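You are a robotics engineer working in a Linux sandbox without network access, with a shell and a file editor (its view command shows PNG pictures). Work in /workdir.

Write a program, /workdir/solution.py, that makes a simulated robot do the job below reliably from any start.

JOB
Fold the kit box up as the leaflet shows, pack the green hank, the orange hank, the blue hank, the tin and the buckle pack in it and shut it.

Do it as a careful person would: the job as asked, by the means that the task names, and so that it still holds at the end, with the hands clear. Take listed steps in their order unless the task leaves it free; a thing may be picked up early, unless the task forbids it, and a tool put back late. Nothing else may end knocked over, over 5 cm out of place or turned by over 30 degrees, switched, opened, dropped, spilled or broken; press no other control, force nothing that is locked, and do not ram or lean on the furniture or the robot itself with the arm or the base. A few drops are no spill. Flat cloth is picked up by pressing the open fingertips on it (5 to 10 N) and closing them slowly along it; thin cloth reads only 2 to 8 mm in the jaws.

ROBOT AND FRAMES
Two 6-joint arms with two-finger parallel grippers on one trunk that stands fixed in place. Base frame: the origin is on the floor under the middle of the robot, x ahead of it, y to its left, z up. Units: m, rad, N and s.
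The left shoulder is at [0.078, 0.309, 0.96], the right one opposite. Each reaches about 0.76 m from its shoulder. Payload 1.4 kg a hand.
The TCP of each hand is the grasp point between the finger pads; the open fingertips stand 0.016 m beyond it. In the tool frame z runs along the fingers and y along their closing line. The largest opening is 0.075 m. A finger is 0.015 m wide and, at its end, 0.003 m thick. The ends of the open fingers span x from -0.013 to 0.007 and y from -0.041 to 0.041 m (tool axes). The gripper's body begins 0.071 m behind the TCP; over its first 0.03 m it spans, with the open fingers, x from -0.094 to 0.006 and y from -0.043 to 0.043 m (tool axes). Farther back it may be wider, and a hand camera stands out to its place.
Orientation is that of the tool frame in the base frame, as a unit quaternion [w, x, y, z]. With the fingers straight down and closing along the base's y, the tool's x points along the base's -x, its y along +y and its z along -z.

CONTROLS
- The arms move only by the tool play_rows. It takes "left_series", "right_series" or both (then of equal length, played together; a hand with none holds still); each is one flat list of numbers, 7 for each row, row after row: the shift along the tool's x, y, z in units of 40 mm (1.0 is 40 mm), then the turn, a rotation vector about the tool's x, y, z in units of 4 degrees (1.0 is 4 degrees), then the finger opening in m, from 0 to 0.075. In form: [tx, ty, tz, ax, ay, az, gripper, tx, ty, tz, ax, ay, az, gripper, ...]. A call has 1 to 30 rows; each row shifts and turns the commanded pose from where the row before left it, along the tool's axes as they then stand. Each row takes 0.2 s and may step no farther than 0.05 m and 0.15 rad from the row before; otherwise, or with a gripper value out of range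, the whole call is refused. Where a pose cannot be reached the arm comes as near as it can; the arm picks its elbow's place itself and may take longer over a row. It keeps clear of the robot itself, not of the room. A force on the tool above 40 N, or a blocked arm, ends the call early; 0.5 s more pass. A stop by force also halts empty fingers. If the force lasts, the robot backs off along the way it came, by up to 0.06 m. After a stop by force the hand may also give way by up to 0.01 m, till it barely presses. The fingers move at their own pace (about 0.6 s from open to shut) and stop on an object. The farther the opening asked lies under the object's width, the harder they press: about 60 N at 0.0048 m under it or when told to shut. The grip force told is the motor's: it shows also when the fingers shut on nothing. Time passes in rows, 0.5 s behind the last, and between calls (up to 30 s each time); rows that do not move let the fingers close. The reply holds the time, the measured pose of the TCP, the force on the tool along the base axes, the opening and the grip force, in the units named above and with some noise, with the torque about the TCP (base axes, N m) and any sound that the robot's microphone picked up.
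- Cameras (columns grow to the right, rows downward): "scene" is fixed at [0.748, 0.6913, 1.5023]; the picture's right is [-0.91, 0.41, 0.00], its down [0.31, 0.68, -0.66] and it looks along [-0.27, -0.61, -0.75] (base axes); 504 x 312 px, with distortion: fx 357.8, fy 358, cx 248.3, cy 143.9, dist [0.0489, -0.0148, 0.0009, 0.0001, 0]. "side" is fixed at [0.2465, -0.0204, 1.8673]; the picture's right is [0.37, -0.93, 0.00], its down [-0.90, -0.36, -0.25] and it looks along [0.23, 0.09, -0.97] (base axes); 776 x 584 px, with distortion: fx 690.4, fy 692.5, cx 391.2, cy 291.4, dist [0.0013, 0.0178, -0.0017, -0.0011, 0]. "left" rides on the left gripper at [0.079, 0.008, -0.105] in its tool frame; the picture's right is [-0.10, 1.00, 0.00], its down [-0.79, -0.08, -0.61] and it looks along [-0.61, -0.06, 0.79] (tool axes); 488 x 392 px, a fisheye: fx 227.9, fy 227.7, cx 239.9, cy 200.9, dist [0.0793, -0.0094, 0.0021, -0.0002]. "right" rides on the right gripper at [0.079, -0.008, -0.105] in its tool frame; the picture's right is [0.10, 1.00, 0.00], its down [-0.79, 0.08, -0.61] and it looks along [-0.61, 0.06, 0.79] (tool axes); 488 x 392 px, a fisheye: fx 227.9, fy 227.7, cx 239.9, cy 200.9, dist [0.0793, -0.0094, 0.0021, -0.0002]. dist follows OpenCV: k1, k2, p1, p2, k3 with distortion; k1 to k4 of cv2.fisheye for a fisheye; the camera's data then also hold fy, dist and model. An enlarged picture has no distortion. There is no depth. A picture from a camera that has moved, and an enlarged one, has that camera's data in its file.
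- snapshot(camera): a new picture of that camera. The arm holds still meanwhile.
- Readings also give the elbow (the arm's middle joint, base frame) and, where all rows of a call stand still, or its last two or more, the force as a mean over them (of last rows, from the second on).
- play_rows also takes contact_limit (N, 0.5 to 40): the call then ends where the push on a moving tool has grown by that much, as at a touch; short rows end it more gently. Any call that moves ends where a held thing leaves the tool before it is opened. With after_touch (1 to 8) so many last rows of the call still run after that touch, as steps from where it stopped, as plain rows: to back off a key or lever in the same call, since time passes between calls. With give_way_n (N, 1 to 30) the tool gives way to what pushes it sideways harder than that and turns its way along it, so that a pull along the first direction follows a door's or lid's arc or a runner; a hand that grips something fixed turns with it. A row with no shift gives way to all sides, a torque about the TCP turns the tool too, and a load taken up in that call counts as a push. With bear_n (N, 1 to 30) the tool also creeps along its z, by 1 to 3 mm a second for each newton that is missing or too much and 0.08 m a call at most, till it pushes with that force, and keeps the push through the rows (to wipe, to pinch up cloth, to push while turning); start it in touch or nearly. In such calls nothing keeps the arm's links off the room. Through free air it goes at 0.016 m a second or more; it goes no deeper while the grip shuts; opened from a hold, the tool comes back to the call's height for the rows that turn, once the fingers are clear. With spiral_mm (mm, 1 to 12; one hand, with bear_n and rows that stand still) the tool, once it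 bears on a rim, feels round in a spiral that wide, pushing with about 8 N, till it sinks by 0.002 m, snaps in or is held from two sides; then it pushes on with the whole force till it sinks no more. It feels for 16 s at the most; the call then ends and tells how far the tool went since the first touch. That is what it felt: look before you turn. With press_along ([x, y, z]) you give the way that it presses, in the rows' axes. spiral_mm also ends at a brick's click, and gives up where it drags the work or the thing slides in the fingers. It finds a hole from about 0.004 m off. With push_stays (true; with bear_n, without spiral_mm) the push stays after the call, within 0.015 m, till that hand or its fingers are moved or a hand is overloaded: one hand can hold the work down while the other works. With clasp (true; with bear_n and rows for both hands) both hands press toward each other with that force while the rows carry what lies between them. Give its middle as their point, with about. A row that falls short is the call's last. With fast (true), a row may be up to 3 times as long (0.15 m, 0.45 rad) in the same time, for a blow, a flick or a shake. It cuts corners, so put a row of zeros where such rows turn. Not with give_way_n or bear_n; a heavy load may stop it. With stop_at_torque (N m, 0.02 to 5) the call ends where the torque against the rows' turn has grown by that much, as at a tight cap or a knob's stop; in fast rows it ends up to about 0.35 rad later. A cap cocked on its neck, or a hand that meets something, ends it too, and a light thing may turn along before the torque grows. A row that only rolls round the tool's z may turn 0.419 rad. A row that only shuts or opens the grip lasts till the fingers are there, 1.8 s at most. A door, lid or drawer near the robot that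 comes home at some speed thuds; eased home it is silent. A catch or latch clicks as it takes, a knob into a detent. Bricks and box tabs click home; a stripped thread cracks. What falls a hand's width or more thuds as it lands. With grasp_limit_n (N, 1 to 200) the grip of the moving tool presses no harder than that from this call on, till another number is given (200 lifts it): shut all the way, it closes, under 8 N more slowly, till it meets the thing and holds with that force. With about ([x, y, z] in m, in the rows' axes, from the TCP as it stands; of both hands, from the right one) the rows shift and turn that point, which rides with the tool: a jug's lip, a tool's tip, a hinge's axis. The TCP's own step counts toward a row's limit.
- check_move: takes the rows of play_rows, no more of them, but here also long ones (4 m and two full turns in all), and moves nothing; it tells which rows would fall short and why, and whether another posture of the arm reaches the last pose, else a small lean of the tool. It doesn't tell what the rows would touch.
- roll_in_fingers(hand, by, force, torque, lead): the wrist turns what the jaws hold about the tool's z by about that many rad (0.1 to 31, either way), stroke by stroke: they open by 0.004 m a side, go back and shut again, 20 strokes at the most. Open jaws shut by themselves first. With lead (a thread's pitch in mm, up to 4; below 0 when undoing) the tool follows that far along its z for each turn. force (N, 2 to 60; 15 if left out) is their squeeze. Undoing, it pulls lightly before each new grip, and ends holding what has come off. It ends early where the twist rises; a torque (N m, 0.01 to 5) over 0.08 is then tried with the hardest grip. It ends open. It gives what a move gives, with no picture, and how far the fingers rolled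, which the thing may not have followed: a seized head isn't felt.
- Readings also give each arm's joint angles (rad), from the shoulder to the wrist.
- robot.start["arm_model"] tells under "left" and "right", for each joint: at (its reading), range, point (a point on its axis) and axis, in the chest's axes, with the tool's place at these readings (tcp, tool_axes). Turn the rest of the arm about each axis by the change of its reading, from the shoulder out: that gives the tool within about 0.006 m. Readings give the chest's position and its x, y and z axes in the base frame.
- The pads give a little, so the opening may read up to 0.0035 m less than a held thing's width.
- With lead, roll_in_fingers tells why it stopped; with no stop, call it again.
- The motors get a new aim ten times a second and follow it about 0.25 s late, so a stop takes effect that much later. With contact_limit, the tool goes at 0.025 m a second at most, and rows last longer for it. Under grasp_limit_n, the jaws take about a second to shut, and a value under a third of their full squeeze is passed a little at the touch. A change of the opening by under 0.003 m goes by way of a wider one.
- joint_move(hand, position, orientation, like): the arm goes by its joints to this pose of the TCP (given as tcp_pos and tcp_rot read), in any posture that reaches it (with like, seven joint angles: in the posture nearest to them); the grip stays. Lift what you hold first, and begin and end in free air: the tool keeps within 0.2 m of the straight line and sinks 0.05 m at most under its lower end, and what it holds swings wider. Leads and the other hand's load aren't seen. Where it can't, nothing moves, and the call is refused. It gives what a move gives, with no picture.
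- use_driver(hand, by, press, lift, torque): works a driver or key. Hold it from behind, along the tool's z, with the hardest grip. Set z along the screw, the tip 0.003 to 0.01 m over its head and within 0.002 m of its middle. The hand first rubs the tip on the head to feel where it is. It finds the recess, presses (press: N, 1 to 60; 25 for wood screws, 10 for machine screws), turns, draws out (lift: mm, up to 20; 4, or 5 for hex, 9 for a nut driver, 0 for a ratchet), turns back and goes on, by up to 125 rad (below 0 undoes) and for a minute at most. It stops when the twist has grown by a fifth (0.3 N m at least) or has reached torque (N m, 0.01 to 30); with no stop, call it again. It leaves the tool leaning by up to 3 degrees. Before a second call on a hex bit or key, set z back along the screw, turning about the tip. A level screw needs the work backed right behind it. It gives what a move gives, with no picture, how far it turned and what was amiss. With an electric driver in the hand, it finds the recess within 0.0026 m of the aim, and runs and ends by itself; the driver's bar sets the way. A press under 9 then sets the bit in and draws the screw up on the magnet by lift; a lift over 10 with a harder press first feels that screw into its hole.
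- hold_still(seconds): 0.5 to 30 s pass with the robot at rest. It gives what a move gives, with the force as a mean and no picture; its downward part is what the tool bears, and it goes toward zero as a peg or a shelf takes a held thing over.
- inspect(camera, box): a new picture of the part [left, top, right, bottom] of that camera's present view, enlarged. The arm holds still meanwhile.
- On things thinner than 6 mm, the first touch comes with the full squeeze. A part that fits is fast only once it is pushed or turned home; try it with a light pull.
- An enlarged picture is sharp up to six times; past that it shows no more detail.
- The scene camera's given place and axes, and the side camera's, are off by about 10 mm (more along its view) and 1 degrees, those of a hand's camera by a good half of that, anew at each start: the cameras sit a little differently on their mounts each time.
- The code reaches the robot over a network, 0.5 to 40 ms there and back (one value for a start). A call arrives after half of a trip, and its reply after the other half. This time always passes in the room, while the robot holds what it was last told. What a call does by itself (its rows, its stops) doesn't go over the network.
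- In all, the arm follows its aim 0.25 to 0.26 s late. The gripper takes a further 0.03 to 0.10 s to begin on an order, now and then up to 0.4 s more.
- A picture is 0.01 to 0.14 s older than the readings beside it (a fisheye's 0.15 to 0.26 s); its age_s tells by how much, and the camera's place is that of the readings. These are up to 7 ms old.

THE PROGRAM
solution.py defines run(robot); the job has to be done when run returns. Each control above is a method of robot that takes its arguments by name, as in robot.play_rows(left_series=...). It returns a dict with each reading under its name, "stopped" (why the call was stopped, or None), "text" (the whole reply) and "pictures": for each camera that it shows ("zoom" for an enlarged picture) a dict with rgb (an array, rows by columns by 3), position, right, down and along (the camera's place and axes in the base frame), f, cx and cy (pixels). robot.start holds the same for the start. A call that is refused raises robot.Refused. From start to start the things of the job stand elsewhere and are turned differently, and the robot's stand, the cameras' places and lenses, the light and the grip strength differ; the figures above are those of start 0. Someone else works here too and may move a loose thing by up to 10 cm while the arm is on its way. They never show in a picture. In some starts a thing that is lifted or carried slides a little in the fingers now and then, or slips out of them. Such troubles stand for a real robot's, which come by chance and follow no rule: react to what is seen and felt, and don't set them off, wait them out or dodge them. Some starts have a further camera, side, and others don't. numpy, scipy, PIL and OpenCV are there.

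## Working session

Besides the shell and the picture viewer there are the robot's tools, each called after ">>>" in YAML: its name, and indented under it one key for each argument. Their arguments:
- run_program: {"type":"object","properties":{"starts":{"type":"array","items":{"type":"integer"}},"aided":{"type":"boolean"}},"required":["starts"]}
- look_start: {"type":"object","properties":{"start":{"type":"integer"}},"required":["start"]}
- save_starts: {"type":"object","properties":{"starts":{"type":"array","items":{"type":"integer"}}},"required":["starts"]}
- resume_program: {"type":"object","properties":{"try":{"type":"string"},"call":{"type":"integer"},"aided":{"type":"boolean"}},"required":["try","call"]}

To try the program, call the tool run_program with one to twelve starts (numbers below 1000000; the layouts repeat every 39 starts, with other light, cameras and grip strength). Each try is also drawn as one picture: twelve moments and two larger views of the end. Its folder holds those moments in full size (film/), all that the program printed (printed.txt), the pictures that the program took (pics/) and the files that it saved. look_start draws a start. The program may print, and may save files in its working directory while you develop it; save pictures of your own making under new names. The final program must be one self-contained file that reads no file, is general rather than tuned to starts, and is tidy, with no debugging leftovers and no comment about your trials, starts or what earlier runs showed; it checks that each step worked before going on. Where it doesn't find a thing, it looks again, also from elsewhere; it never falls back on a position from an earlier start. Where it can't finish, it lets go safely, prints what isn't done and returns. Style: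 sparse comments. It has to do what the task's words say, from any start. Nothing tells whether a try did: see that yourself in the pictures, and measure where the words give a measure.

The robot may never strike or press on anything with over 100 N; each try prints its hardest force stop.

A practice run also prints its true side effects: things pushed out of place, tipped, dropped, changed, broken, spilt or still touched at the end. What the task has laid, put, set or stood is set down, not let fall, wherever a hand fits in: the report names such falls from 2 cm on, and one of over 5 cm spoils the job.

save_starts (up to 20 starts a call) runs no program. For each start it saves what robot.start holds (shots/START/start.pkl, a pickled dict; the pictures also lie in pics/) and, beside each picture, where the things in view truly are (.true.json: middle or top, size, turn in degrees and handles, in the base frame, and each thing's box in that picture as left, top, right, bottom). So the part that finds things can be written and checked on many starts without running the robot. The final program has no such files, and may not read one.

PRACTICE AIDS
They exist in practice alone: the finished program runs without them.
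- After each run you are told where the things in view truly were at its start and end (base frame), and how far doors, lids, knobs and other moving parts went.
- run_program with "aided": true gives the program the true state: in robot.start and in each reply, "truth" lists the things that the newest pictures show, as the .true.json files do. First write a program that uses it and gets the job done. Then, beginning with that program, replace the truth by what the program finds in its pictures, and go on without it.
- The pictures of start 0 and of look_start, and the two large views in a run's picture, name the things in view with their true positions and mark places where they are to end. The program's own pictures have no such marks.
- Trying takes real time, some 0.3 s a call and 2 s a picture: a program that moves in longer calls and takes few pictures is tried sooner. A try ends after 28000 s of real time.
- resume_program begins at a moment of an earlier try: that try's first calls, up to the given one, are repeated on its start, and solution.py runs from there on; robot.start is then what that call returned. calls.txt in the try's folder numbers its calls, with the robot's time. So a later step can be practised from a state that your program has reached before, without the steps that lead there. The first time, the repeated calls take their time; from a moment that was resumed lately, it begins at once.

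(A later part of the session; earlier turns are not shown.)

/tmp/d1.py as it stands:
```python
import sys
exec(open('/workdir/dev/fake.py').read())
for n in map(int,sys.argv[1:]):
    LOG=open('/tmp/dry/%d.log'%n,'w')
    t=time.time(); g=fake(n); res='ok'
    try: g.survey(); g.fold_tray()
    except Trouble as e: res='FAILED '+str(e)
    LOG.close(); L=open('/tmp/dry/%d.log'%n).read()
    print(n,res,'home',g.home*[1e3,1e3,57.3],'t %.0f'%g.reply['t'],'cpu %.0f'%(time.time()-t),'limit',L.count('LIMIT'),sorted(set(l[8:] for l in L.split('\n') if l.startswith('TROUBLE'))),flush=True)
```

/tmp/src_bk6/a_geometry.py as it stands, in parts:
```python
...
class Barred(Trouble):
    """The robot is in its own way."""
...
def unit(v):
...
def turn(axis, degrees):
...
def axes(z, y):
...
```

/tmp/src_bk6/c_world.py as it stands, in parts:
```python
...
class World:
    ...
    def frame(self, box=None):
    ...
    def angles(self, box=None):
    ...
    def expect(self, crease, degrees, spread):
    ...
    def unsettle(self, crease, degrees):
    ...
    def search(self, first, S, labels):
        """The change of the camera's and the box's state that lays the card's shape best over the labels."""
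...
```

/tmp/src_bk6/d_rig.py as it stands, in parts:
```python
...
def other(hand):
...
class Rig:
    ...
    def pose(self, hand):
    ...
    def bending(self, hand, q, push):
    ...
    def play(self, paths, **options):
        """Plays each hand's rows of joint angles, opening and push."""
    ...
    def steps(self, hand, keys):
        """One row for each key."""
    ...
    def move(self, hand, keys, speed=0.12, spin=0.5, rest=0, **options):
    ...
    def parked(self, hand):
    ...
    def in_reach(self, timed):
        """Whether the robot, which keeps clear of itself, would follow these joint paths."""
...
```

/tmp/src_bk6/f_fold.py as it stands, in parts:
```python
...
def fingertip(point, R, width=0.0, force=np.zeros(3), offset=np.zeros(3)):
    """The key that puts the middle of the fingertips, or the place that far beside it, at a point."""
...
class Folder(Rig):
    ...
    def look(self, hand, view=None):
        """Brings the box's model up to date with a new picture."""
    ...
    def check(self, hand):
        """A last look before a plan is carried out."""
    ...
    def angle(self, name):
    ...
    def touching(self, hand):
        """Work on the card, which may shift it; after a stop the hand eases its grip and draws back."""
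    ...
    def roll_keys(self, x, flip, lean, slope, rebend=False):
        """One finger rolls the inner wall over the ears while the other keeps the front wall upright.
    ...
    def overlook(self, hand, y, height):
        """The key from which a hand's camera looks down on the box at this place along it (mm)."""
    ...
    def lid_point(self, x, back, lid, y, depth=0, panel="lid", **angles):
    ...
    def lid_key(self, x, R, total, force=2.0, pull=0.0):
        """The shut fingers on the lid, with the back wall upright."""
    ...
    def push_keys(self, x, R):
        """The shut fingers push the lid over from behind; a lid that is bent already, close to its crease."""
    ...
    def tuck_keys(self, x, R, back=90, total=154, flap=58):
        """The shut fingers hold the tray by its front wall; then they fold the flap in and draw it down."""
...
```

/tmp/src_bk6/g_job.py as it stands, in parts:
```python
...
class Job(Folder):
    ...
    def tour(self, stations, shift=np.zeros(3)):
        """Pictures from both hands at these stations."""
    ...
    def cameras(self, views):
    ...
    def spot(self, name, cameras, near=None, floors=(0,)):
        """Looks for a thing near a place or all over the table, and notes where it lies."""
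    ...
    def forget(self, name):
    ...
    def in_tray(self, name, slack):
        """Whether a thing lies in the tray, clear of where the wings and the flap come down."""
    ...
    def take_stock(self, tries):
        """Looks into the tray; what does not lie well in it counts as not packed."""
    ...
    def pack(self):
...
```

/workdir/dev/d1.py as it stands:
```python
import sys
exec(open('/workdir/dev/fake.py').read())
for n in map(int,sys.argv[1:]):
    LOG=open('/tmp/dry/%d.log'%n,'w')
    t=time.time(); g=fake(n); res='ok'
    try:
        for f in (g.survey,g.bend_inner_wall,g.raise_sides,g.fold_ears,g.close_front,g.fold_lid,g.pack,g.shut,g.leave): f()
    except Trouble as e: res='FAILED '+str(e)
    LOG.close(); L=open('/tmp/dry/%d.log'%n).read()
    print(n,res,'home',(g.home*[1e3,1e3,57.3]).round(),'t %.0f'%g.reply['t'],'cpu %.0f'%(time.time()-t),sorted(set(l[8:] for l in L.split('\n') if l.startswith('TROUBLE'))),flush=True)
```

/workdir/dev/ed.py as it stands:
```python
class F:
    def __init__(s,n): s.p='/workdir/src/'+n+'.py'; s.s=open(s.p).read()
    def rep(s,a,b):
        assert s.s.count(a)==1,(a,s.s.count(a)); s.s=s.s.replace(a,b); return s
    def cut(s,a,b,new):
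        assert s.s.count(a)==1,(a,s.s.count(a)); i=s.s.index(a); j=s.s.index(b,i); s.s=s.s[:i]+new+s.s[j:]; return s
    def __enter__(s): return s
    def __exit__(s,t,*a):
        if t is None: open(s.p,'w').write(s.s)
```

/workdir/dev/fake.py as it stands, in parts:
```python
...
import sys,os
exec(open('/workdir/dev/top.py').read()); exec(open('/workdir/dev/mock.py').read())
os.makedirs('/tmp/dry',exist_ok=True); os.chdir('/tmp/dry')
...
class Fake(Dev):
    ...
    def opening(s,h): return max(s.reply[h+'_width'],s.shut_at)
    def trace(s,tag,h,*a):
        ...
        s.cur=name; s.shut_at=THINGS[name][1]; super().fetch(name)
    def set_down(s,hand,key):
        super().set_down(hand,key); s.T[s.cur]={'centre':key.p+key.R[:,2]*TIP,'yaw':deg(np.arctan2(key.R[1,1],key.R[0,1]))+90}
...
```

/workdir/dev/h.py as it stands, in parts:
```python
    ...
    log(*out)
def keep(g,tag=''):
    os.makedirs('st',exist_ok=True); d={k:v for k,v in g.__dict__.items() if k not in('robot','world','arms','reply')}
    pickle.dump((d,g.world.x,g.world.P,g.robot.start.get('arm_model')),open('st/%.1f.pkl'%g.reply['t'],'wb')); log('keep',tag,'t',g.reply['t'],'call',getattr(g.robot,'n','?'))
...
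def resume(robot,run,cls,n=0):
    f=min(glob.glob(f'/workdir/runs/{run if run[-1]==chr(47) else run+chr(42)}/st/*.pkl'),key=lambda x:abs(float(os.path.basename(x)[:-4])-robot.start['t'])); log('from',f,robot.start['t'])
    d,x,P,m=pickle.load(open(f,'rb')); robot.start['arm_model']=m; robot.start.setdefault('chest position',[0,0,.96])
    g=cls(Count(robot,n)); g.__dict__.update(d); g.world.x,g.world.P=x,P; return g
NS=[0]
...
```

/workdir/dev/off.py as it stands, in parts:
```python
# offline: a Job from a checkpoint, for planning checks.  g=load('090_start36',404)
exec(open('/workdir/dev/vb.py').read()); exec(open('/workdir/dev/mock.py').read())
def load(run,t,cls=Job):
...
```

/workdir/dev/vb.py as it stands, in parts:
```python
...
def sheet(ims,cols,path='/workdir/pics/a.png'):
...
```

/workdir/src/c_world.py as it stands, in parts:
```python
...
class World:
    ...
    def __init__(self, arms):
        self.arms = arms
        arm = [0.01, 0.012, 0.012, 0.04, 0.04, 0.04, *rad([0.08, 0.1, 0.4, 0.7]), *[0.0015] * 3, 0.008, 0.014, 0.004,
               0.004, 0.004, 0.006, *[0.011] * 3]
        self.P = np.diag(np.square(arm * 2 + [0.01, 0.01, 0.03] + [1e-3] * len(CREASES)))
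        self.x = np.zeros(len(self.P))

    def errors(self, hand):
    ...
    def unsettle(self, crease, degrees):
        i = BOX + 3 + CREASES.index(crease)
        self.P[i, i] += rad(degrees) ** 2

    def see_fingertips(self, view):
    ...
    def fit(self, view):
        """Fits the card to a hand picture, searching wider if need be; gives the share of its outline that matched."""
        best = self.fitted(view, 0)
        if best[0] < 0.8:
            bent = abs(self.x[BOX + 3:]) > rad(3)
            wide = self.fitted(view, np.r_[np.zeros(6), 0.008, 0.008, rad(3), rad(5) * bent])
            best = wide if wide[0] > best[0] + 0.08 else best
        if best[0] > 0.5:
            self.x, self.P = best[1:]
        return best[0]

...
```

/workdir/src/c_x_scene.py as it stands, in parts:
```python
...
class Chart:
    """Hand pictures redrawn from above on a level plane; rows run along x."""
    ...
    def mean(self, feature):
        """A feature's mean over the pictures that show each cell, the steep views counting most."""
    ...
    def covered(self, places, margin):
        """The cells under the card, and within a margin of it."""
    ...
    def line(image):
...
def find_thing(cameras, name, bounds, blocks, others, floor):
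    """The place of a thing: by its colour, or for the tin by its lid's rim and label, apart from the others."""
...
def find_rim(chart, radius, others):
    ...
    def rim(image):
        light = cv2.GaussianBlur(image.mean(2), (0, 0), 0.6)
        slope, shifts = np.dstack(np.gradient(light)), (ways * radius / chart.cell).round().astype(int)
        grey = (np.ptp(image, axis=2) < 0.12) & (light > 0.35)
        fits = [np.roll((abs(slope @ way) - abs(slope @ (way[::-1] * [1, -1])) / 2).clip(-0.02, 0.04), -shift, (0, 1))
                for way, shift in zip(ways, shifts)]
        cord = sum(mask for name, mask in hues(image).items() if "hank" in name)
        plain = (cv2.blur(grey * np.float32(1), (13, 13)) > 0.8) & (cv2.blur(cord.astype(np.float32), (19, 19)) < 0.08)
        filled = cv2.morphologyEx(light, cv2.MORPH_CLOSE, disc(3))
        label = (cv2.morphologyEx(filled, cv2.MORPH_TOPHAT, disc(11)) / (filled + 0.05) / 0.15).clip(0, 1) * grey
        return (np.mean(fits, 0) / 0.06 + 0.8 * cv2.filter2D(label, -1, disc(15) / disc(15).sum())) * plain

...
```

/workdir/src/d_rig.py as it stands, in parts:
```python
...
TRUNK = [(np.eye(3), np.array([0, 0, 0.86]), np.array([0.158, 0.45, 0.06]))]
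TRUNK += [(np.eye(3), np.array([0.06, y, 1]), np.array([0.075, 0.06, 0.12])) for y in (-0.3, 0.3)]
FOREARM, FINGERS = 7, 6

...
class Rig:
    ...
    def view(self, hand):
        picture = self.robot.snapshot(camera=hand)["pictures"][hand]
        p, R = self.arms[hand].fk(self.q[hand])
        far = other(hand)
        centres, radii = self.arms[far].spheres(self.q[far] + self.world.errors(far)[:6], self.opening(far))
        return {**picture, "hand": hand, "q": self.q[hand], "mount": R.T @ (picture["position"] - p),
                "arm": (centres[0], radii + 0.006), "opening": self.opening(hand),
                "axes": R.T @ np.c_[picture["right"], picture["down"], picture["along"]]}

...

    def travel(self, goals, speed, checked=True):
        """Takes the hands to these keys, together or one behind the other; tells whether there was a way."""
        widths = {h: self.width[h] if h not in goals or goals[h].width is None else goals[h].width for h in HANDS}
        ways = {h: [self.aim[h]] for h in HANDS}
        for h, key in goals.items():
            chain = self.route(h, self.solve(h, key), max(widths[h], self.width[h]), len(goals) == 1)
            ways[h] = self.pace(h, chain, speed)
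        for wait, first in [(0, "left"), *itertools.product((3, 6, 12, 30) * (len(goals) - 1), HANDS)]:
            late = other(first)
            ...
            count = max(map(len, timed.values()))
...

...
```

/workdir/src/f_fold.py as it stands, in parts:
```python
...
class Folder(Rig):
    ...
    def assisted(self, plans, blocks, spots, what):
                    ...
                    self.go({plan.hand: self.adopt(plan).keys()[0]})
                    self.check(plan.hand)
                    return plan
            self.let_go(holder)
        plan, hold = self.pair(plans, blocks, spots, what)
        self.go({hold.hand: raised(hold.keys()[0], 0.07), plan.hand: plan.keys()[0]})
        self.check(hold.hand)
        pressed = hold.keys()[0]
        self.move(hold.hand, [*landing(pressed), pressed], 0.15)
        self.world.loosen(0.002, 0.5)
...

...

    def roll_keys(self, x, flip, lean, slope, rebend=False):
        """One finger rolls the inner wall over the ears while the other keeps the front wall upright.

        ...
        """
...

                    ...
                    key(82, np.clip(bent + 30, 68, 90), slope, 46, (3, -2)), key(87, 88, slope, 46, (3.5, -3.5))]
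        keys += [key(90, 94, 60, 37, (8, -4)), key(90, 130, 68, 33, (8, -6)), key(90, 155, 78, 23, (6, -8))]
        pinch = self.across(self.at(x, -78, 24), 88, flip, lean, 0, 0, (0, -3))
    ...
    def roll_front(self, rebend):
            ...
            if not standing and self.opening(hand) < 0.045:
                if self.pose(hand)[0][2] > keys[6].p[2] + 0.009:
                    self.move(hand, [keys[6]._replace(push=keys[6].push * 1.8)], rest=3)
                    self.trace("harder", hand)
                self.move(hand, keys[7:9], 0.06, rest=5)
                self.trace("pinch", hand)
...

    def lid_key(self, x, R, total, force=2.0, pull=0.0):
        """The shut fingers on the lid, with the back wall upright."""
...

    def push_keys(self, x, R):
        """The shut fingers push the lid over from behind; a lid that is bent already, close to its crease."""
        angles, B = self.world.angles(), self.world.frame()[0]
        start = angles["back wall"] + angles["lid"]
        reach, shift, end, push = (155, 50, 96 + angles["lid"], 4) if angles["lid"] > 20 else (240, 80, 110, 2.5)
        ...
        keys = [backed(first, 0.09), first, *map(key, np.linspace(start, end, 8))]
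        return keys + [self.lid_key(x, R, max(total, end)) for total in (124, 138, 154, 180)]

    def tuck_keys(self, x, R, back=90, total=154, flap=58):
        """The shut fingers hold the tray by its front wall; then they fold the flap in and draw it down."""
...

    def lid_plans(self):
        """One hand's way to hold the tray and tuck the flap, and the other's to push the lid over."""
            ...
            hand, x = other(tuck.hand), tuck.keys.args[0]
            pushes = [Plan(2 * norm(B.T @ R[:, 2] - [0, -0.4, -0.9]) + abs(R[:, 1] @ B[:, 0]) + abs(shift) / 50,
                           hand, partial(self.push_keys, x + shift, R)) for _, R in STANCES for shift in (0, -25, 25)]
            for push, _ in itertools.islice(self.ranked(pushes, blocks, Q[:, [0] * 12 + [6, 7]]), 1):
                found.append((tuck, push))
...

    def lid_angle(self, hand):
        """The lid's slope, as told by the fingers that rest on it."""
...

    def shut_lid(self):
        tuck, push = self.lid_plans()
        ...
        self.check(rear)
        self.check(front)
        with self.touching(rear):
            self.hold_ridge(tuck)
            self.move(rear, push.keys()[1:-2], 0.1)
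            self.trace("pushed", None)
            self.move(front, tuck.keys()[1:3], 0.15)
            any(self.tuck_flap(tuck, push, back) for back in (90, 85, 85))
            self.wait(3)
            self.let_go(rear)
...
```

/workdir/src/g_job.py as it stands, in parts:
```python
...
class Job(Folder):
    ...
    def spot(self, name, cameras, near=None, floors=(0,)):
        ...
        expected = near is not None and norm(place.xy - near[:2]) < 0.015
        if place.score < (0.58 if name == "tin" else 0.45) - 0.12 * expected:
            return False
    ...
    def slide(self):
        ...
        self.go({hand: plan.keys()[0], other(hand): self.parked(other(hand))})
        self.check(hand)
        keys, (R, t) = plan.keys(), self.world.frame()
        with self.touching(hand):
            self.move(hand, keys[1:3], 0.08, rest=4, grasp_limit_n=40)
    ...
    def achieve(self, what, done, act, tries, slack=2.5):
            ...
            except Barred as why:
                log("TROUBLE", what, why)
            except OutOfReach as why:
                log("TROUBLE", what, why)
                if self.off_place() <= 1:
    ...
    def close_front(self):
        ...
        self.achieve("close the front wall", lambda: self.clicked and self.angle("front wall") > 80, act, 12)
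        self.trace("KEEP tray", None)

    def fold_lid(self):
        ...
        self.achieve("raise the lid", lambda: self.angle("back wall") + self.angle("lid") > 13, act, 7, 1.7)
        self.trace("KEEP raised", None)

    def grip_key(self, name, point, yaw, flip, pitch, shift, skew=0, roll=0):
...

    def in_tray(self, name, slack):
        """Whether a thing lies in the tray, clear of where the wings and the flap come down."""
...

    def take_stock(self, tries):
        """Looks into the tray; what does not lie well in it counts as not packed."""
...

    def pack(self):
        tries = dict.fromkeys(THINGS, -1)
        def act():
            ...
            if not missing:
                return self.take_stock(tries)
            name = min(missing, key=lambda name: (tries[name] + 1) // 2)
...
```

View /workdir/pics/a.png

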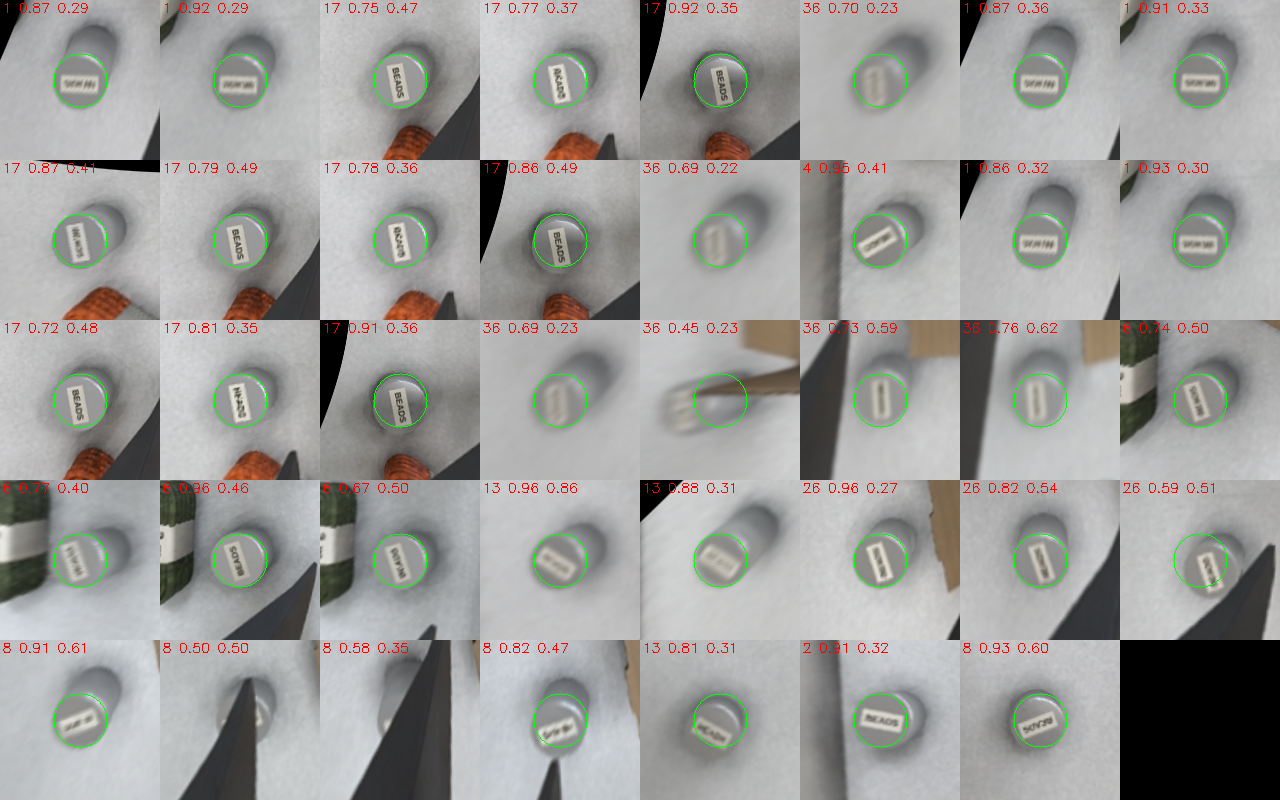

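```bash
cd /workdir; sed -i 's|np.mean(fits, 0) / 0.06 + 0.8 \*|np.mean(fits, 0) / 0.075 + 1.1 *|' src/c_x_scene.py; python3 /tmp/t10.py 2>&1 | grep -v -E "spot (gr|or|bl|bu)" | cut -c1-120 | head -50
```

```text
1 0.86 [ 3.553 -1.067] false 0.43 [0.294 0.191]
5 0.95 [2.645 1.795] false 0.41 [ 0.3   -0.082]
6 1.18 [2.343 1.514] false 0.36 [ 0.683 -0.139]
18 0.88 [-13.101   1.202] false 0.57 [ 0.297 -0.163]
24 0.63 [-263.8    498.295] false 0.63 [0.171 0.038]
25 0.9 [-1.129  0.424] false 0.43 [ 0.285 -0.003]
32 0.95 [-11.067  -0.537] false 0.5 [ 0.556 -0.417]
36 0.82 [12.325  1.871] false 0.43 [ 0.258 -0.401]
37 1.1 [-5.911 -0.316] false 0.35 [0.521 0.541]
view 126
spot tin 1.16 [ 0.468 -0.123] 0
false Place(score=np.float32(0.45334652), xy=array([ 0.296, -0.121]), yaw=0)
view 127
spot tin 1.0 [ 0.468 -0.123] 0
false Place(score=np.float32(0.30642056), xy=array([ 0.328, -0.209]), yaw=0)
view 128
spot tin 1.22 [ 0.468 -0.125] 0
false Place(score=np.float32(0.2953825), xy=array([ 0.558, -0.031]), yaw=0)
view 167
spot tin 1.27 [ 0.488 -0.133] 0
false Place(score=np.float32(0.35170278), xy=array([ 0.338, -0.211]), yaw=0)
view 168
spot tin 1.01 [ 0.496 -0.13 ] 0
false Place(score=np.float32(0.38136423), xy=array([ 0.304, -0.132]), yaw=0)
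view 172
spot tin 1.22 [ 0.482 -0.129] 0
false Place(score=np.float32(0.35607067), xy=array([ 0.332, -0.211]), yaw=0)
view 173
spot tin 1.06 [ 0.486 -0.126] 0
false Place(score=np.float32(0.38337395), xy=array([ 0.304, -0.13 ]), yaw=0)
```

```bash
cd /workdir; python3 - <<'E'
import sys; sys.path.insert(0,'/workdir/dev')
from ed import F
with F('c_world') as f:
    f.rep('''        self.x = np.zeros(len(self.P))
''','''        self.x, self.fixed = np.zeros(len(self.P)), set()
''')
    f.rep('''        self.P[i, i] += rad(degrees) ** 2
''','''        self.P[i, i] += rad(degrees) ** 2 * (crease not in self.fixed)

    def fix(self, creases, degrees):
        for crease in creases:
            self.expect(crease, degrees, 0.5)
            self.fixed.add(crease)
''')
    f.rep('''            bent = abs(self.x[BOX + 3:]) > rad(3)
''','''            bent = np.array([abs(angle) > 3 and name not in self.fixed for name, angle in self.angles().items()])
''')
with F('d_rig') as f:
    f.rep('''TRUNK += [(np.eye(3), np.array([0.06, y, 1]), np.array([0.075, 0.06, 0.12])) for y in (-0.3, 0.3)]''',
'''TRUNK += [(np.eye(3), np.array([0.06, y, 1]), np.array([0.075, 0.06, 0.12])) for y in (-0.3, 0.3)]
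TRUNK += [(np.eye(3), np.array([0, 0, 0.96]), np.array([0.158, 0.18, 0.05]))]''')
    f.rep('''        return {**picture, "hand": hand, "q": self.q[hand], "mount": R.T @ (picture["position"] - p),
                "arm": (centres[0], radii + 0.006), "opening": self.opening(hand),''',
'''        held = self.tip(hand) + np.outer((-0.025, 0, 0.025)[:3 * (hand in self.laden)], R[:, 0]) - R[:, 2] * 0.01
        return {**picture, "hand": hand, "q": self.q[hand], "mount": R.T @ (picture["position"] - p),
                "arm": (np.vstack([centres[0], held]), np.r_[radii + 0.006, [0.028] * len(held)]),
                "opening": self.opening(hand),''')
    f.rep('''    def travel(self, goals''','''    def vet(self, hand, keys):
        """Makes sure, before anything is touched, that the robot will follow these keys."""
        Q = [q + self.bending(hand, q, push) for q, _, push in self.steps(hand, keys)]
        if not self.in_reach({hand: np.array(Q)}):
            raise Barred("the robot is in its own way")

    def travel(self, goals''')
with F('f_fold') as f:
    f.rep('''        self.check(hand)
        first, slides''','''        self.check(hand)
        self.vet(hand, stroke.keys())
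        first, slides''')
    f.rep('''                    self.check(plan.hand)
                    return plan
''','''                    self.check(plan.hand)
                    self.vet(plan.hand, plan.keys())
                    return plan
''')
    f.rep('''        self.check(hold.hand)
        pressed''','''        self.check(hold.hand)
        self.vet(plan.hand, plan.keys())
        pressed''')
    f.rep('def roll_keys(self, x, flip, lean, slope, rebend=False):','def roll_keys(self, x, flip, lean, slope, rebend=False, extra=0):')
    f.rep('''key(90, 94, 60, 37, (8, -4)), key(90, 130, 68, 33, (8, -6)), key(90, 155, 78, 23, (6, -8))]''',
          '''key(90, 94, 60, 37, (5, -7)), key(90, 130, 68, 33, (6, -10 - extra)), key(90, 155, 78, 23, (6, -10))]''')
    f.rep('''                if self.pose(hand)[0][2] > keys[6].p[2] + 0.009:
                    self.move(hand, [keys[6]._replace(push=keys[6].push * 1.8)], rest=3)
                    self.trace("harder", hand)
''','''                for extra in (3, 6, 9):
                    if self.pose(hand)[0][2] > keys[6].p[2] + 0.005:
                        self.move(hand, [plan.keys(extra=extra)[6]], rest=2)
                        self.trace("harder", hand)
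''')
    f.cut('    def lid_key(self','    def push_keys','''    def astride(self, flip, lean, tilt):
        """A hand whose fingers close along the box, its wrist tilted away from the front."""
        return self.world.frame()[0] @ turn(EX, -tilt) @ turn(EY, lean) @ axes(-EZ, flip * EY)

    def corner_key(self, x, flip, lean, total, press=3.5, forward=0.0):
        """One finger presses on the lid; the other, behind the back wall, keeps the box from sliding."""
        B, R = self.world.frame()[0], self.astride(flip, lean, np.interp(total, (138, 147, 153, 180), (25, 33, 35, 10.5)))
        point = self.lid_point(x, 90, total - 90, np.interp(total, (147, 152, 180), (189, 196, 199)))
        width = OPEN if total < 150 else 0.066
        half = R[:, 1] * flip * (width + 0.003) / 2
        key = fingertip(point, R, width, B @ turn(EX, total) @ EZ * press, -half)
        return key._replace(push=key.push + fingertip(point, R, width, -B[:, 1] * forward, half).push)

''')
    f.rep('def push_keys(self, x, R):','def push_keys(self, x, flip, lean, tilt):')
    f.rep('''        angles, B = self.world.angles(), self.world.frame()[0]
        start = angles["back''','''        angles, B, R = self.world.angles(), self.world.frame()[0], self.astride(flip, lean, tilt)
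        start = angles["back''')
    f.rep('''        return keys + [self.lid_key(x, R, max(total, end)) for total in (124, 138, 154, 180)]
''','''        for total, y in ((max(124, end), 208), (max(138, end), 189)):
            keys.append(fingertip(self.lid_point(x, 90, total - 90, y), R, 0.0, B @ turn(EX, total) @ EZ * 3))
        return keys + [self.corner_key(x, flip, lean, *row) for row in ((138,), (153, 3.5, 6), (180, 10))]
''')
    f.cut('    def tuck_keys','    def lid_plans','''    def tuck_keys(self, x, R, total=154, flap=58, force=5.5):
        """The shut fingers hold the tray by its front wall; then they fold the flap in and draw it down."""
        B = self.world.frame()[0]

        def on_flap(angle, push=0.0, gap=0):
            point = self.lid_point(x, 90, total - 90, 323, -2 - gap, "flap", flap=angle)
            return fingertip(point, R, 0.0, unit(self.at(x, 81.5, 54.5) - point) * push)

        def at(y, z, push=(0, 0)):
            return fingertip(self.at(x, y, z), R, 0.0, B @ [0, *push])

        keys = [at(-80, 57, (4, -18)), at(-81, 62), at(-140, 105)]
        keys += [on_flap(flap, 0, 15), on_flap(flap), on_flap(80, 3), on_flap(102, force)]
        return keys + [at(-66, 57, (force, -1)), at(-75, 63), at(-95, 70), keys[2]]

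''')
    f.cut('''            pushes = [Plan(2 * norm''','''            for push, _ in''','''            pushes = [Plan(abs(tilt - 25) / 30 + abs(lean) / 30 + abs(shift) / 50, hand,
                           partial(self.push_keys, x + shift, flip, lean, tilt))
                      for shift in (0, -25, 25) for flip in (1, -1) for lean in (0, -12, 12, -24, 24) for tilt in (25, 12, 0)]
''')
    f.rep('Q[:, [0] * 12 + [6, 7]]','Q[:, [0] * 13 + [6, 7]]')
    f.cut('    def lid_angle','    def shut_lid','''    def fingers(self, hand):
        """Both fingertips in the box's frame, the one nearer to its front first."""
        (B, t), closing = self.world.frame(), self.pose(hand)[1][:, 1]
        tips = (self.tip(hand) + np.outer((-0.5, 0.5), closing) * (self.opening(hand) + 0.003) - t) @ B
        return tips[tips[:, 1].argsort()]

    def lid_angle(self, hand):
        """The lid's slope, as told by the finger that rests on it."""
        _, y, z = self.fingers(hand)[0]
        return deg(np.arctan2(z - 0.0545, y - 0.0815)) % 360

    def tuck_flap(self, tuck, push, force):
        """Folds the flap behind the front wall and presses the lid down; tells whether it went all the way."""
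        front, rear, corner = tuck.hand, push.hand, partial(self.corner_key, *push.keys.args[:3])

        def both(keys, speed, before, after):
            ours = self.line(front, keys, speed)
            theirs = self.steps(rear, [corner(*row) for row in np.linspace(before, after, len(ours) + 1)[1:]])
            self.play({front: ours + ours[-1:] * 2, rear: theirs})

        def depth():
            return self.fingers(rear)[1, 1] - self.fingers(front)[:, 1].mean()

        self.move(rear, [corner(153)], 0.04, rest=2)
        self.trace("lower %.0f %s" % (self.lid_angle(rear), self.fingers(rear).round(3)[:, 1:].ravel()), None)
        self.world.expect("back wall", 89, 3)
        self.world.expect("lid", self.lid_angle(rear) - 89, 4)
        self.world.unsettle("flap", 6)
        self.look(front)
        keys = partial(tuck.keys, np.clip(self.lid_angle(rear), 148, 160), np.clip(self.angle("flap"), 35, 70))
        self.move(front, keys()[3:5], 0.08)
        both(keys(force)[5:7], 0.03, (153, 3.5, 0), (154, 3.5, force))
        while depth() > 0.152 and force < 12:
            self.trace("short %.0f %.1f" % (self.lid_angle(rear), depth() * 1e3), None)
            force += 2
            both(keys(force)[6:7], 0.03, (154, 3.5, force), (154, 3.5, force))
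        self.trace("in %.0f %.1f" % (self.lid_angle(rear), depth() * 1e3), None)
        both(keys(force)[7:8], 0.02, (154, 3.5, force), (167, 4.5, force))
        self.trace("down %.0f %.1f" % (self.lid_angle(rear), depth() * 1e3), None)
        if depth() > 0.155 or self.lid_angle(rear) < 163:
            both([keys(3)[6], keys()[3]], 0.04, (167, 3, force), (153, 3, -2))
            return False
        both(keys()[8:9], 0.01, (167, 4.5, force), (175, 8, 0))
        self.trace("tucked %.0f" % self.lid_angle(rear), None)
        self.move(front, keys()[9:])
        self.move(rear, [corner(181, 12)], 0.03, rest=4)
        self.trace("pressed %.1f" % self.lid_angle(rear), None)
        return self.lid_angle(rear) > 180

''')
    f.rep('''            any(self.tuck_flap(tuck, push, back) for back in (90, 85, 85))
''','''            self.move(rear, [self.corner_key(*push.keys.args[:3], 147), self.corner_key(*push.keys.args[:3], 149)], 0.06)
            any(self.tuck_flap(tuck, push, force) for force in (5.5, 7.5, 9.5))
''')
    f.rep('''            self.move(rear, push.keys()[1:-2], 0.1)
            self.trace("pushed", None)
''','''            self.move(rear, push.keys()[1:-3], 0.1)
            self.trace("pushed", None)
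            self.move(rear, push.keys()[-3:-2], 0.03, rest=1)
            self.trace("opened %s" % self.fingers(rear).round(3)[:, 1:].ravel(), None)
''')
    f.rep('''        self.check(front)
        with self.touching(rear):''','''        self.check(front)
        self.vet(front, tuck.keys())
        self.vet(rear, push.keys())
        with self.touching(rear):''')
with F('g_job') as f:
    f.rep('(0.58 if name == "tin" else 0.45)','(0.62 if name == "tin" else 0.45)')
    f.rep('''                log("TROUBLE", what, why)
            except OutOfReach''','''                log("TROUBLE", what, why)
                self.shunned += self.chosen * 2
            except OutOfReach''')
    f.rep('''        self.trace("KEEP tray", None)
''','''        self.world.fix((*FRONT, *SIDES, *EARS[:2]), 89.5)
        self.trace("KEEP tray", None)
''')
    f.rep('''        self.trace("KEEP raised", None)
''','''        self.world.fix(EARS[2:], 95)
        self.trace("KEEP raised", None)
''')
    f.cut('    def in_tray','    def set_down','''    def in_tray(self, name):
        """Whether a thing lies within the tray's walls."""
        (R, t), (B, middle, half) = self.world.frame(), self.loose[name]
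        reach = half[:2] if name == "tin" else abs((R.T @ B)[:2, :2]) @ half[:2]
        log("in tray", name, (R.T @ (middle - t) * 1000).round(), reach * 1000)
        return (abs((R.T @ (middle - t))[:2] - mm([0, 2])) + reach < mm([106, 82])).all()

''')
    f.cut('    def take_stock','    def pack(self)','''    def take_stock(self):
        """Looks into the tray; a thing that does not show there is sought on the table before it counts as covered."""
        views, missing = [], set(THINGS)
        for hand in sorted(HANDS, key=lambda hand: norm(self.pose(hand)[0] - self.at(0, 0, 0))):
            self.go({hand: self.overlook(hand, 0, 160), other(hand): self.parked(other(hand))})
            views.append(self.look(hand))
            missing -= {name for name in TIN_LAST if self.spot(name, self.cameras(views), self.at(0, 0, 0), (CARD,))
                        and self.in_tray(name)}
            if not missing:
                break
        for name in missing:
            with suppress(Trouble):
                self.search(name)
        for name in THINGS:
            if name in missing and name in self.loose and not self.in_tray(name):
                del self.packed[name]
            else:
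                self.forget(name)
        self.stocked = len(self.packed) == len(THINGS)

''')
    f.rep('self.take_stock(tries)','self.take_stock()')
with F('../dev/h') as f:
    f.rep('''def keep(g,tag=''):
    os.makedirs('st',exist_ok=True); d={k:v for k,v in g.__dict__.items() if k not in('robot','world','arms','reply')}''','''def keep(g,tag=''):
    os.makedirs('st',exist_ok=True); d={k:v for k,v in g.__dict__.items() if k not in('robot','world','arms','reply')}; d['fixed']=g.world.fixed''')
    f.rep("g.world.x,g.world.P=x,P; return g","g.world.x,g.world.P=x,P; g.world.fixed=d.get('fixed',set()); return g")
E
cat > dev/pre.py <<'E'
if g.angle('front wall')>80 and g.clicked and not g.world.fixed:
    g.world.fix((*FRONT,*SIDES,*EARS[:2]),89.5)
    if g.angle('back wall')>8: g.world.fix(EARS[2:],95)
E
cat dev/fake.py | head -60; (python3 dev/d1.py 1 6 26 & python3 dev/d1.py 2 13 36 & python3 dev/d1.py 8 24 37 & wait)
```

```text
# dry run of the whole job on a layout, with perfect perception
import sys,os
exec(open('/workdir/dev/top.py').read()); exec(open('/workdir/dev/mock.py').read())
os.makedirs('/tmp/dry',exist_ok=True); os.chdir('/tmp/dry')
World.fit=lambda *a,**k:1; World.see_fingertips=lambda *a:None; World.overlap=lambda *a:(0,1); World.gauge=lambda w,v,n,A:(w.angles()[n],99); show=lambda *a,**k:None; keep=lambda *a:None
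SC=pickle.load(open('/workdir/dev/scenes.pkl','rb')) if os.path.exists('/workdir/dev/scenes.pkl') else {}
class Fake(Dev):
    shut_at=.0085
    def seen(s,*a): pass
    def record(s,*a): pass
    def opening(s,h): return max(s.reply[h+'_width'],s.shut_at)
    def trace(s,tag,h,*a):
        if a and isinstance(a[0],Stroke): k=a[0]; log('  stroke',h,k.name,'flip',k.flip,'lean',k.lean,'tilt',k.tilt,'along',k.along)
        if tag.startswith('KEEP'): log(tag,'%.0f'%s.reply['t'])
        if tag[:5]=='press': s.clicked=True
    def wall_angle(s,*a): return super().wall_angle(*a)+7
    def locate_box(s,*a):
        if s.home is None: b=s.T['kit box']; s.world.put([*b['centre'][:2],rad(b['yaw'])],0,0)
        return True
    def fetch(s,name):
        s.cur=name; s.shut_at=THINGS[name][1]; super().fetch(name)
    def set_down(s,hand,key):
        super().set_down(hand,key); s.T[s.cur]={'centre':key.p+key.R[:,2]*TIP,'yaw':deg(np.arctan2(key.R[1,1],key.R[0,1]))+90}
def fake(n,jitter=0):
    global find_table,find_leaflet,find_thing
    m=Mock(n); g=Fake(Count(m,0)); m.g=g; g.T=T=truth_of(n)
    find_table=lambda *a:SC[n][0]; find_leaflet=lambda *a:Place(*SC[n][1])
    find_thing=lambda c,k,*a:Place(1,np.array(T[k]['centre'][:2]),T[k]['yaw'])
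    return g
2 ok home [420. -40.   0.] t 524 cpu 37 []
1 ok home [415. -20.   3.] t 524 cpu 37 []
8 ok home [405. -40.   6.] t 528 cpu 40 []
13 ok home [ 400.   60. -183.] t 544 cpu 43 []
24 ok home [410. -40.   3.] t 546 cpu 45 []
6 ok home [390.  40. 171.] t 542 cpu 49 ['raise the right wing no way to reach the right wing']
36 ok home [415.  80. 186.] t 521 cpu 34 []
26 ok home [400. -20.  -6.] t 515 cpu 36 []
37 ok home [390.   0.   3.] t 540 cpu 39 ['raise the left side no way to reach the left side']
```

```bash
cd /workdir; cat > /tmp/t11.py <<'E'
exec(open('/workdir/dev/vb.py').read())
D=pickle.load(open('/tmp/tin.pkl','rb')); out=[]
for n in (24,18,36):
    c,tb,hid,xy=D[n]; print(tb.ravel(),xy)
    p=find_thing(c,'tin',xy+np.array([[-.08],[.08]]),hid[:1],hid[1:],0); print(p)
    ch=Chart(c,xy+np.array([[-.08],[.08]]),.001,.018,hid[:1])
    for k,(im,s) in enumerate(zip(ch.images,ch.seen)):
        im=(im*190*(0.4+.6*(s>0))[...,None]).clip(0,255).astype(np.uint8)[:160,:160].copy(); q=find_thing([c[k]],'tin',xy+np.array([[-.08],[.08]]),hid[:1],hid[1:],0)
        cv2.putText(im,'%.2f w%.2f'%(q.score,s[80,80]),(2,12),0,.45,(255,0,0)); out.append(im)
sheet(out,6)
E
python3 /tmp/t11.py
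```

```text
[ 0.169 -0.54   0.9    0.462] [ 0.435 -0.46 ]
Place(score=np.float32(0.41744703), xy=array([ 0.421, -0.48 ]), yaw=0)
[ 0.295 -0.495  0.9    0.507] [ 0.46 -0.34]
Place(score=np.float32(0.9564145), xy=array([ 0.448, -0.338]), yaw=0)
[ 0.256 -0.471  0.9    0.534] [ 0.524 -0.307]
Place(score=np.float32(0.81653756), xy=array([ 0.536, -0.305]), yaw=0)
```

View /workdir/pics/a.png

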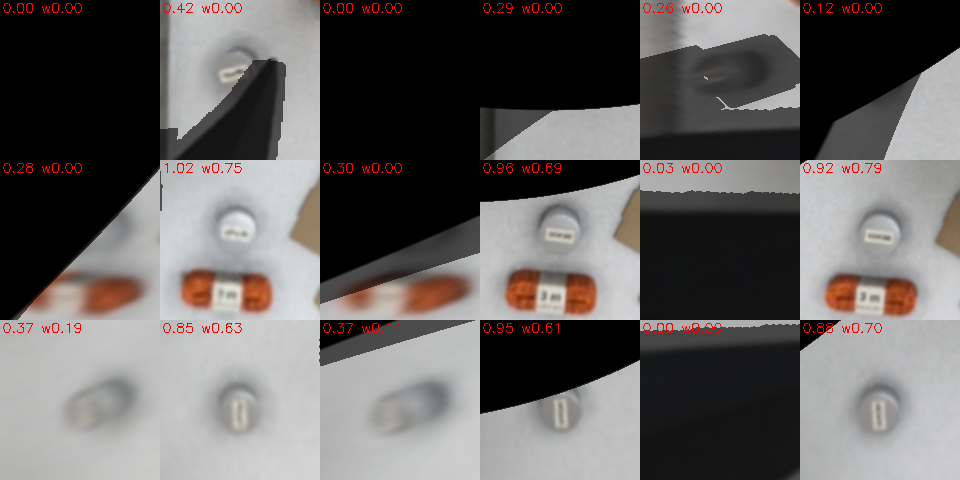

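```bash
cd /workdir; python3 - <<'E'
import sys; sys.path.insert(0,'/workdir/dev')
from ed import F
with F('g_job') as f:
    f.rep('(0.62 if name == "tin" else 0.45)','(0.7 if name == "tin" else 0.45)')
    f.rep('''        for name in TIN_LAST:
            self.spot(name, cameras)
''','''        if not all([self.spot(name, cameras) for name in TIN_LAST]):
            cameras += self.cameras(self.tour(SECOND_SURVEY))
            for name in TIN_LAST:
                self.spot(name, cameras)
''')
E
cp dev/res.py solution.py; echo 5 > LAST
```

```text
(no output)
```

>>> resume_program:
  try: "096_start8"
  call: 227
  aided: true

```text
start 8: the program ran to its end; ended at 399 s after 19 calls; force stops 2, the hardest at 40 N; side effects: none; picture: runs/099_start8/film.png
truly, at the start (base frame, m): kit box middle [0.455, -0.059, 0.741], turned 10.0 degrees; green hank middle [0.45, -0.335, 0.75], turned 113.0 degrees; kit box inside top [0.455, -0.057, 0.743], turned 10.0 degrees; orange hank middle [0.349, -0.325, 0.75], turned -106.0 degrees; blue hank middle [0.462, 0.349, 0.75], turned 146.0 degrees; tin middle [0.576, -0.291, 0.749], turned -71.0 degrees; buckle pack middle [0.337, 0.418, 0.749], turned 157.0 degrees; kit box left front ear middle [0.347, -0.186, 0.741], turned to -0.0 degrees (shut 90.0, open 0.0); kit box left side middle [0.329, -0.08, 0.741], turned to 0.0 degrees (shut 90.0, open 0.0); kit box wall top middle [0.479, -0.195, 0.741], turned to -0.0 degrees (shut 90.0, open 0.0); kit box front wall middle [0.473, -0.165, 0.741], turned to -0.0 degrees (shut 90.0, open 0.0); kit box inner wall middle [0.483, -0.224, 0.741], turned to -0.0 degrees (shut 90.0, open 0.0); kit box left back ear middle [0.311, 0.026,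 0.741], turned to 0.0 degrees (shut 90.0, open 0.0); kit box left lid wing middle [0.303, 0.133, 0.741], turned to 0.0 degrees (shut 90.0, open 0.0); kit box lid middle [0.419, 0.15, 0.741], turned to 0.0 degrees (shut 90.0, open 0.0); kit box back wall middle [0.437, 0.048, 0.741], turned to -0.0 degrees (shut 90.0, open 0.0)
truly, at the end (base frame, m): kit box middle [0.406, -0.036, 0.741], turned 1.0 degrees; green hank middle [0.45, -0.335, 0.75], turned 113.0 degrees; kit box inside top [0.406, -0.034, 0.743], turned 1.0 degrees; orange hank middle [0.349, -0.325, 0.75], turned -106.0 degrees; blue hank middle [0.462, 0.349, 0.75], turned 146.0 degrees; tin middle [0.576, -0.291, 0.749], turned -71.0 degrees; buckle pack middle [0.337, 0.418, 0.749], turned 157.0 degrees; kit box lid flap middle [0.402, 0.274, 0.742], turned to 0.0 degrees (shut 90.0, open 0.0); kit box left lid wing middle [0.286, 0.177, 0.742], turned to 0.1 degrees (shut 90.0, open 0.0); kit box lid middle [0.403, 0.175, 0.742], turned to -0.1 degrees (shut 90.0, open 0.0); kit box wall top middle [0.407, -0.115, 0.795], turned to 87.1 degrees (shut 90.0, open 0.0); kit box left front ear middle [0.335, -0.116, 0.768], turned to 89.6 degrees (shut 90.0, open 0.0); kit box front wall middle [0.407, -0.118, 0.768], turned to 89.5 degrees (shut 90.0, open 0.0); kit box inner wall middle [0.407, -0.111, 0.769], turned to 92.1 degrees (shut 90.0, open 0.0); kit box right lid wing middle [0.52, 0.18, 0.742], turned to 0.1 degrees (shut 90.0, open 0.0); kit box back wall middle [0.405, 0.072, 0.742], turned to 0.1 degrees (shut 90.0, open 0.0)
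truly, parts that move: kit box left front ear turns from 90 (shut) to 0 (open) degrees: -0 at the start, -30.5 to 172 on the way, 89.6 at the end; kit box left side turns from 90 (shut) to 0 (open) degrees: 0 at the start, 0 to 149 on the way, 89.2 at the end; kit box wall top turns from 90 (shut) to 0 (open) degrees: -0 at the start, -0 to 87.7 on the way, 87.1 at the end; kit box front wall turns from 90 (shut) to 0 (open) degrees: -0 at the start, -2 to 91 on the way, 89.5 at the end; kit box inner wall turns from 90 (shut) to 0 (open) degrees: -0 at the start, -0.1 to 123.2 on the way, 92.1 at the end; kit box left back ear turns from 90 (shut) to 0 (open) degrees: 0 at the start, -30.9 to 172 on the way, 95.2 at the end; kit box left lid wing turns from 90 (shut) to 0 (open) degrees: 0 at the start, 0 to 0.1 on the way, 0.1 at the end; kit box lid turns from 90 (shut) to 0 (open) degrees: 0 at the start, -0.2 to 0.3 on the way, -0.1 at the end
```

>>> resume_program:
  try: "096_start8"
  call: 507
  aided: true

```text
start 8: the program ran to its end; ended at 890 s after 28 calls; force stops 0; side effects: none; picture: runs/100_start8/film.png
truly, at the start (base frame, m): kit box middle [0.455, -0.059, 0.741], turned 10.0 degrees; green hank middle [0.45, -0.335, 0.75], turned 113.0 degrees; kit box inside top [0.455, -0.057, 0.743], turned 10.0 degrees; orange hank middle [0.349, -0.325, 0.75], turned -106.0 degrees; blue hank middle [0.462, 0.349, 0.75], turned 146.0 degrees; tin middle [0.576, -0.291, 0.749], turned -71.0 degrees; buckle pack middle [0.337, 0.418, 0.749], turned 157.0 degrees; kit box left front ear middle [0.347, -0.186, 0.741], turned to -0.0 degrees (shut 90.0, open 0.0); kit box left side middle [0.329, -0.08, 0.741], turned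 to 0.0 degrees (shut 90.0, open 0.0); kit box wall top middle [0.479, -0.195, 0.741], turned to -0.0 degrees (shut 90.0, open 0.0); kit box front wall middle [0.473, -0.165, 0.741], turned to -0.0 degrees (shut 90.0, open 0.0); kit box inner wall middle [0.483, -0.224, 0.741], turned to -0.0 degrees (shut 90.0, open 0.0); kit box left back ear middle [0.311, 0.026, 0.741], turned to 0.0 degrees (shut 90.0, open 0.0); kit box left lid wing middle [0.303, 0.133, 0.741], turned to 0.0 degrees (shut 90.0, open 0.0); kit box lid middle [0.419, 0.15, 0.741], turned to 0.0 degrees (shut 90.0, open 0.0); kit box back wall middle [0.437, 0.048, 0.741], turned to -0.0 degrees (shut 90.0, open 0.0)
truly, at the end (base frame, m): kit box middle [0.407, -0.039, 0.741], turned -4.0 degrees; green hank middle [0.332, -0.042, 0.753], turned -96.0 degrees; kit box inside top [0.408, -0.038, 0.743], turned -4.0 degrees; orange hank middle [0.377, -0.041, 0.753], turned 86.0 degrees; blue hank middle [0.41, -0.038, 0.753], turned 78.0 degrees; tin middle [0.462, -0.063, 0.752], turned 16.0 degrees; buckle pack middle [0.465, -0.015, 0.752], turned 87.0 degrees; kit box wall top middle [0.402, -0.118, 0.795], turned to 85.6 degrees (shut 90.0, open 0.0); kit box left front ear middle [0.33, -0.113, 0.768], turned to 89.6 degrees (shut 90.0, open 0.0); kit box front wall middle [0.402, -0.121, 0.768], turned to 89.5 degrees (shut 90.0, open 0.0); kit box inner wall middle [0.402, -0.114, 0.769], turned to 93.6 degrees (shut 90.0, open 0.0); kit box lid flap middle [0.403, -0.109, 0.766], turned to 85.1 degrees (shut 90.0, open 0.0); kit box left back ear middle [0.341, 0.044, 0.768], turned to 89.7 degrees (shut 90.0, open 0.0); kit box lid middle [0.408, -0.032, 0.791], turned to 94.7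 degrees (shut 90.0, open 0.0); kit box back wall middle [0.413, 0.043, 0.768], turned to 87.8 degrees (shut 90.0, open 0.0); kit box left side middle [0.306, -0.033, 0.768], turned to 89.7 degrees (shut 90.0, open 0.0)
truly, parts that move: kit box left front ear turns from 90 (shut) to 0 (open) degrees: -0 at the start, -0 to 119.2 on the way, 89.6 at the end; kit box left side turns from 90 (shut) to 0 (open) degrees: 0 at the start, 0 to 89.7 on the way, 89.7 at the end; kit box wall top turns from 90 (shut) to 0 (open) degrees: -0 at the start, -6.6 to 88 on the way, 85.6 at the end; kit box front wall turns from 90 (shut) to 0 (open) degrees: -0 at the start, -0 to 91.9 on the way, 89.5 at the end; kit box inner wall turns from 90 (shut) to 0 (open) degrees: -0 at the start, -0 to 129 on the way, 93.6 at the end; kit box left back ear turns from 90 (shut) to 0 (open) degrees: 0 at the start, 0 to 95.2 on the way, 89.7 at the end; kit box left lid wing turns from 90 (shut) to 0 (open) degrees: 0 at the start, 0 to 172 on the way, 90.5 at the end; kit box lid turns from 90 (shut) to 0 (open) degrees: 0 at the start, -6.5 to 94.7 on the way, 94.7 at the end
```

```bash
cd /workdir; for d in $(ls -d runs/* | tail -2); do echo $d; python3 dev/cl.py $d/ | cut -c1-260 | head -50; done
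```

```text
runs/099_start8
runs/100_start8Traceback (most recent call last):
  File "/workdir/dev/cl.py", line 3, in <module>
    d=sorted(glob.glob('/workdir/runs/'+sys.argv[1]) or glob.glob('/workdir/runs/'+sys.argv[1]+'*'))[-1]; a=float(sys.argv[2]) if len(sys.argv)>2 else 0; b=float(sys.argv[3]) if len(sys.argv)>3 else 1e9
      ~~~~~~~~~~~~~~~~~~~~~~~~~~~~~~~~~~~~~~~~~~~~~~~~~~~~~~~~~~~~~~~~~~~~~~~~~~~~~~~~~~~~~~~~~~~~~~^^^^
IndexError: list index out of range
Traceback (most recent call last):
  File "/workdir/dev/cl.py", line 3, in <module>
    d=sorted(glob.glob('/workdir/runs/'+sys.argv[1]) or glob.glob('/workdir/runs/'+sys.argv[1]+'*'))[-1]; a=float(sys.argv[2]) if len(sys.argv)>2 else 0; b=float(sys.argv[3]) if len(sys.argv)>3 else 1e9
      ~~~~~~~~~~~~~~~~~~~~~~~~~~~~~~~~~~~~~~~~~~~~~~~~~~~~~~~~~~~~~~~~~~~~~~~~~~~~~~~~~~~~~~~~~~~~~~^^^^
IndexError: list index out of range
```

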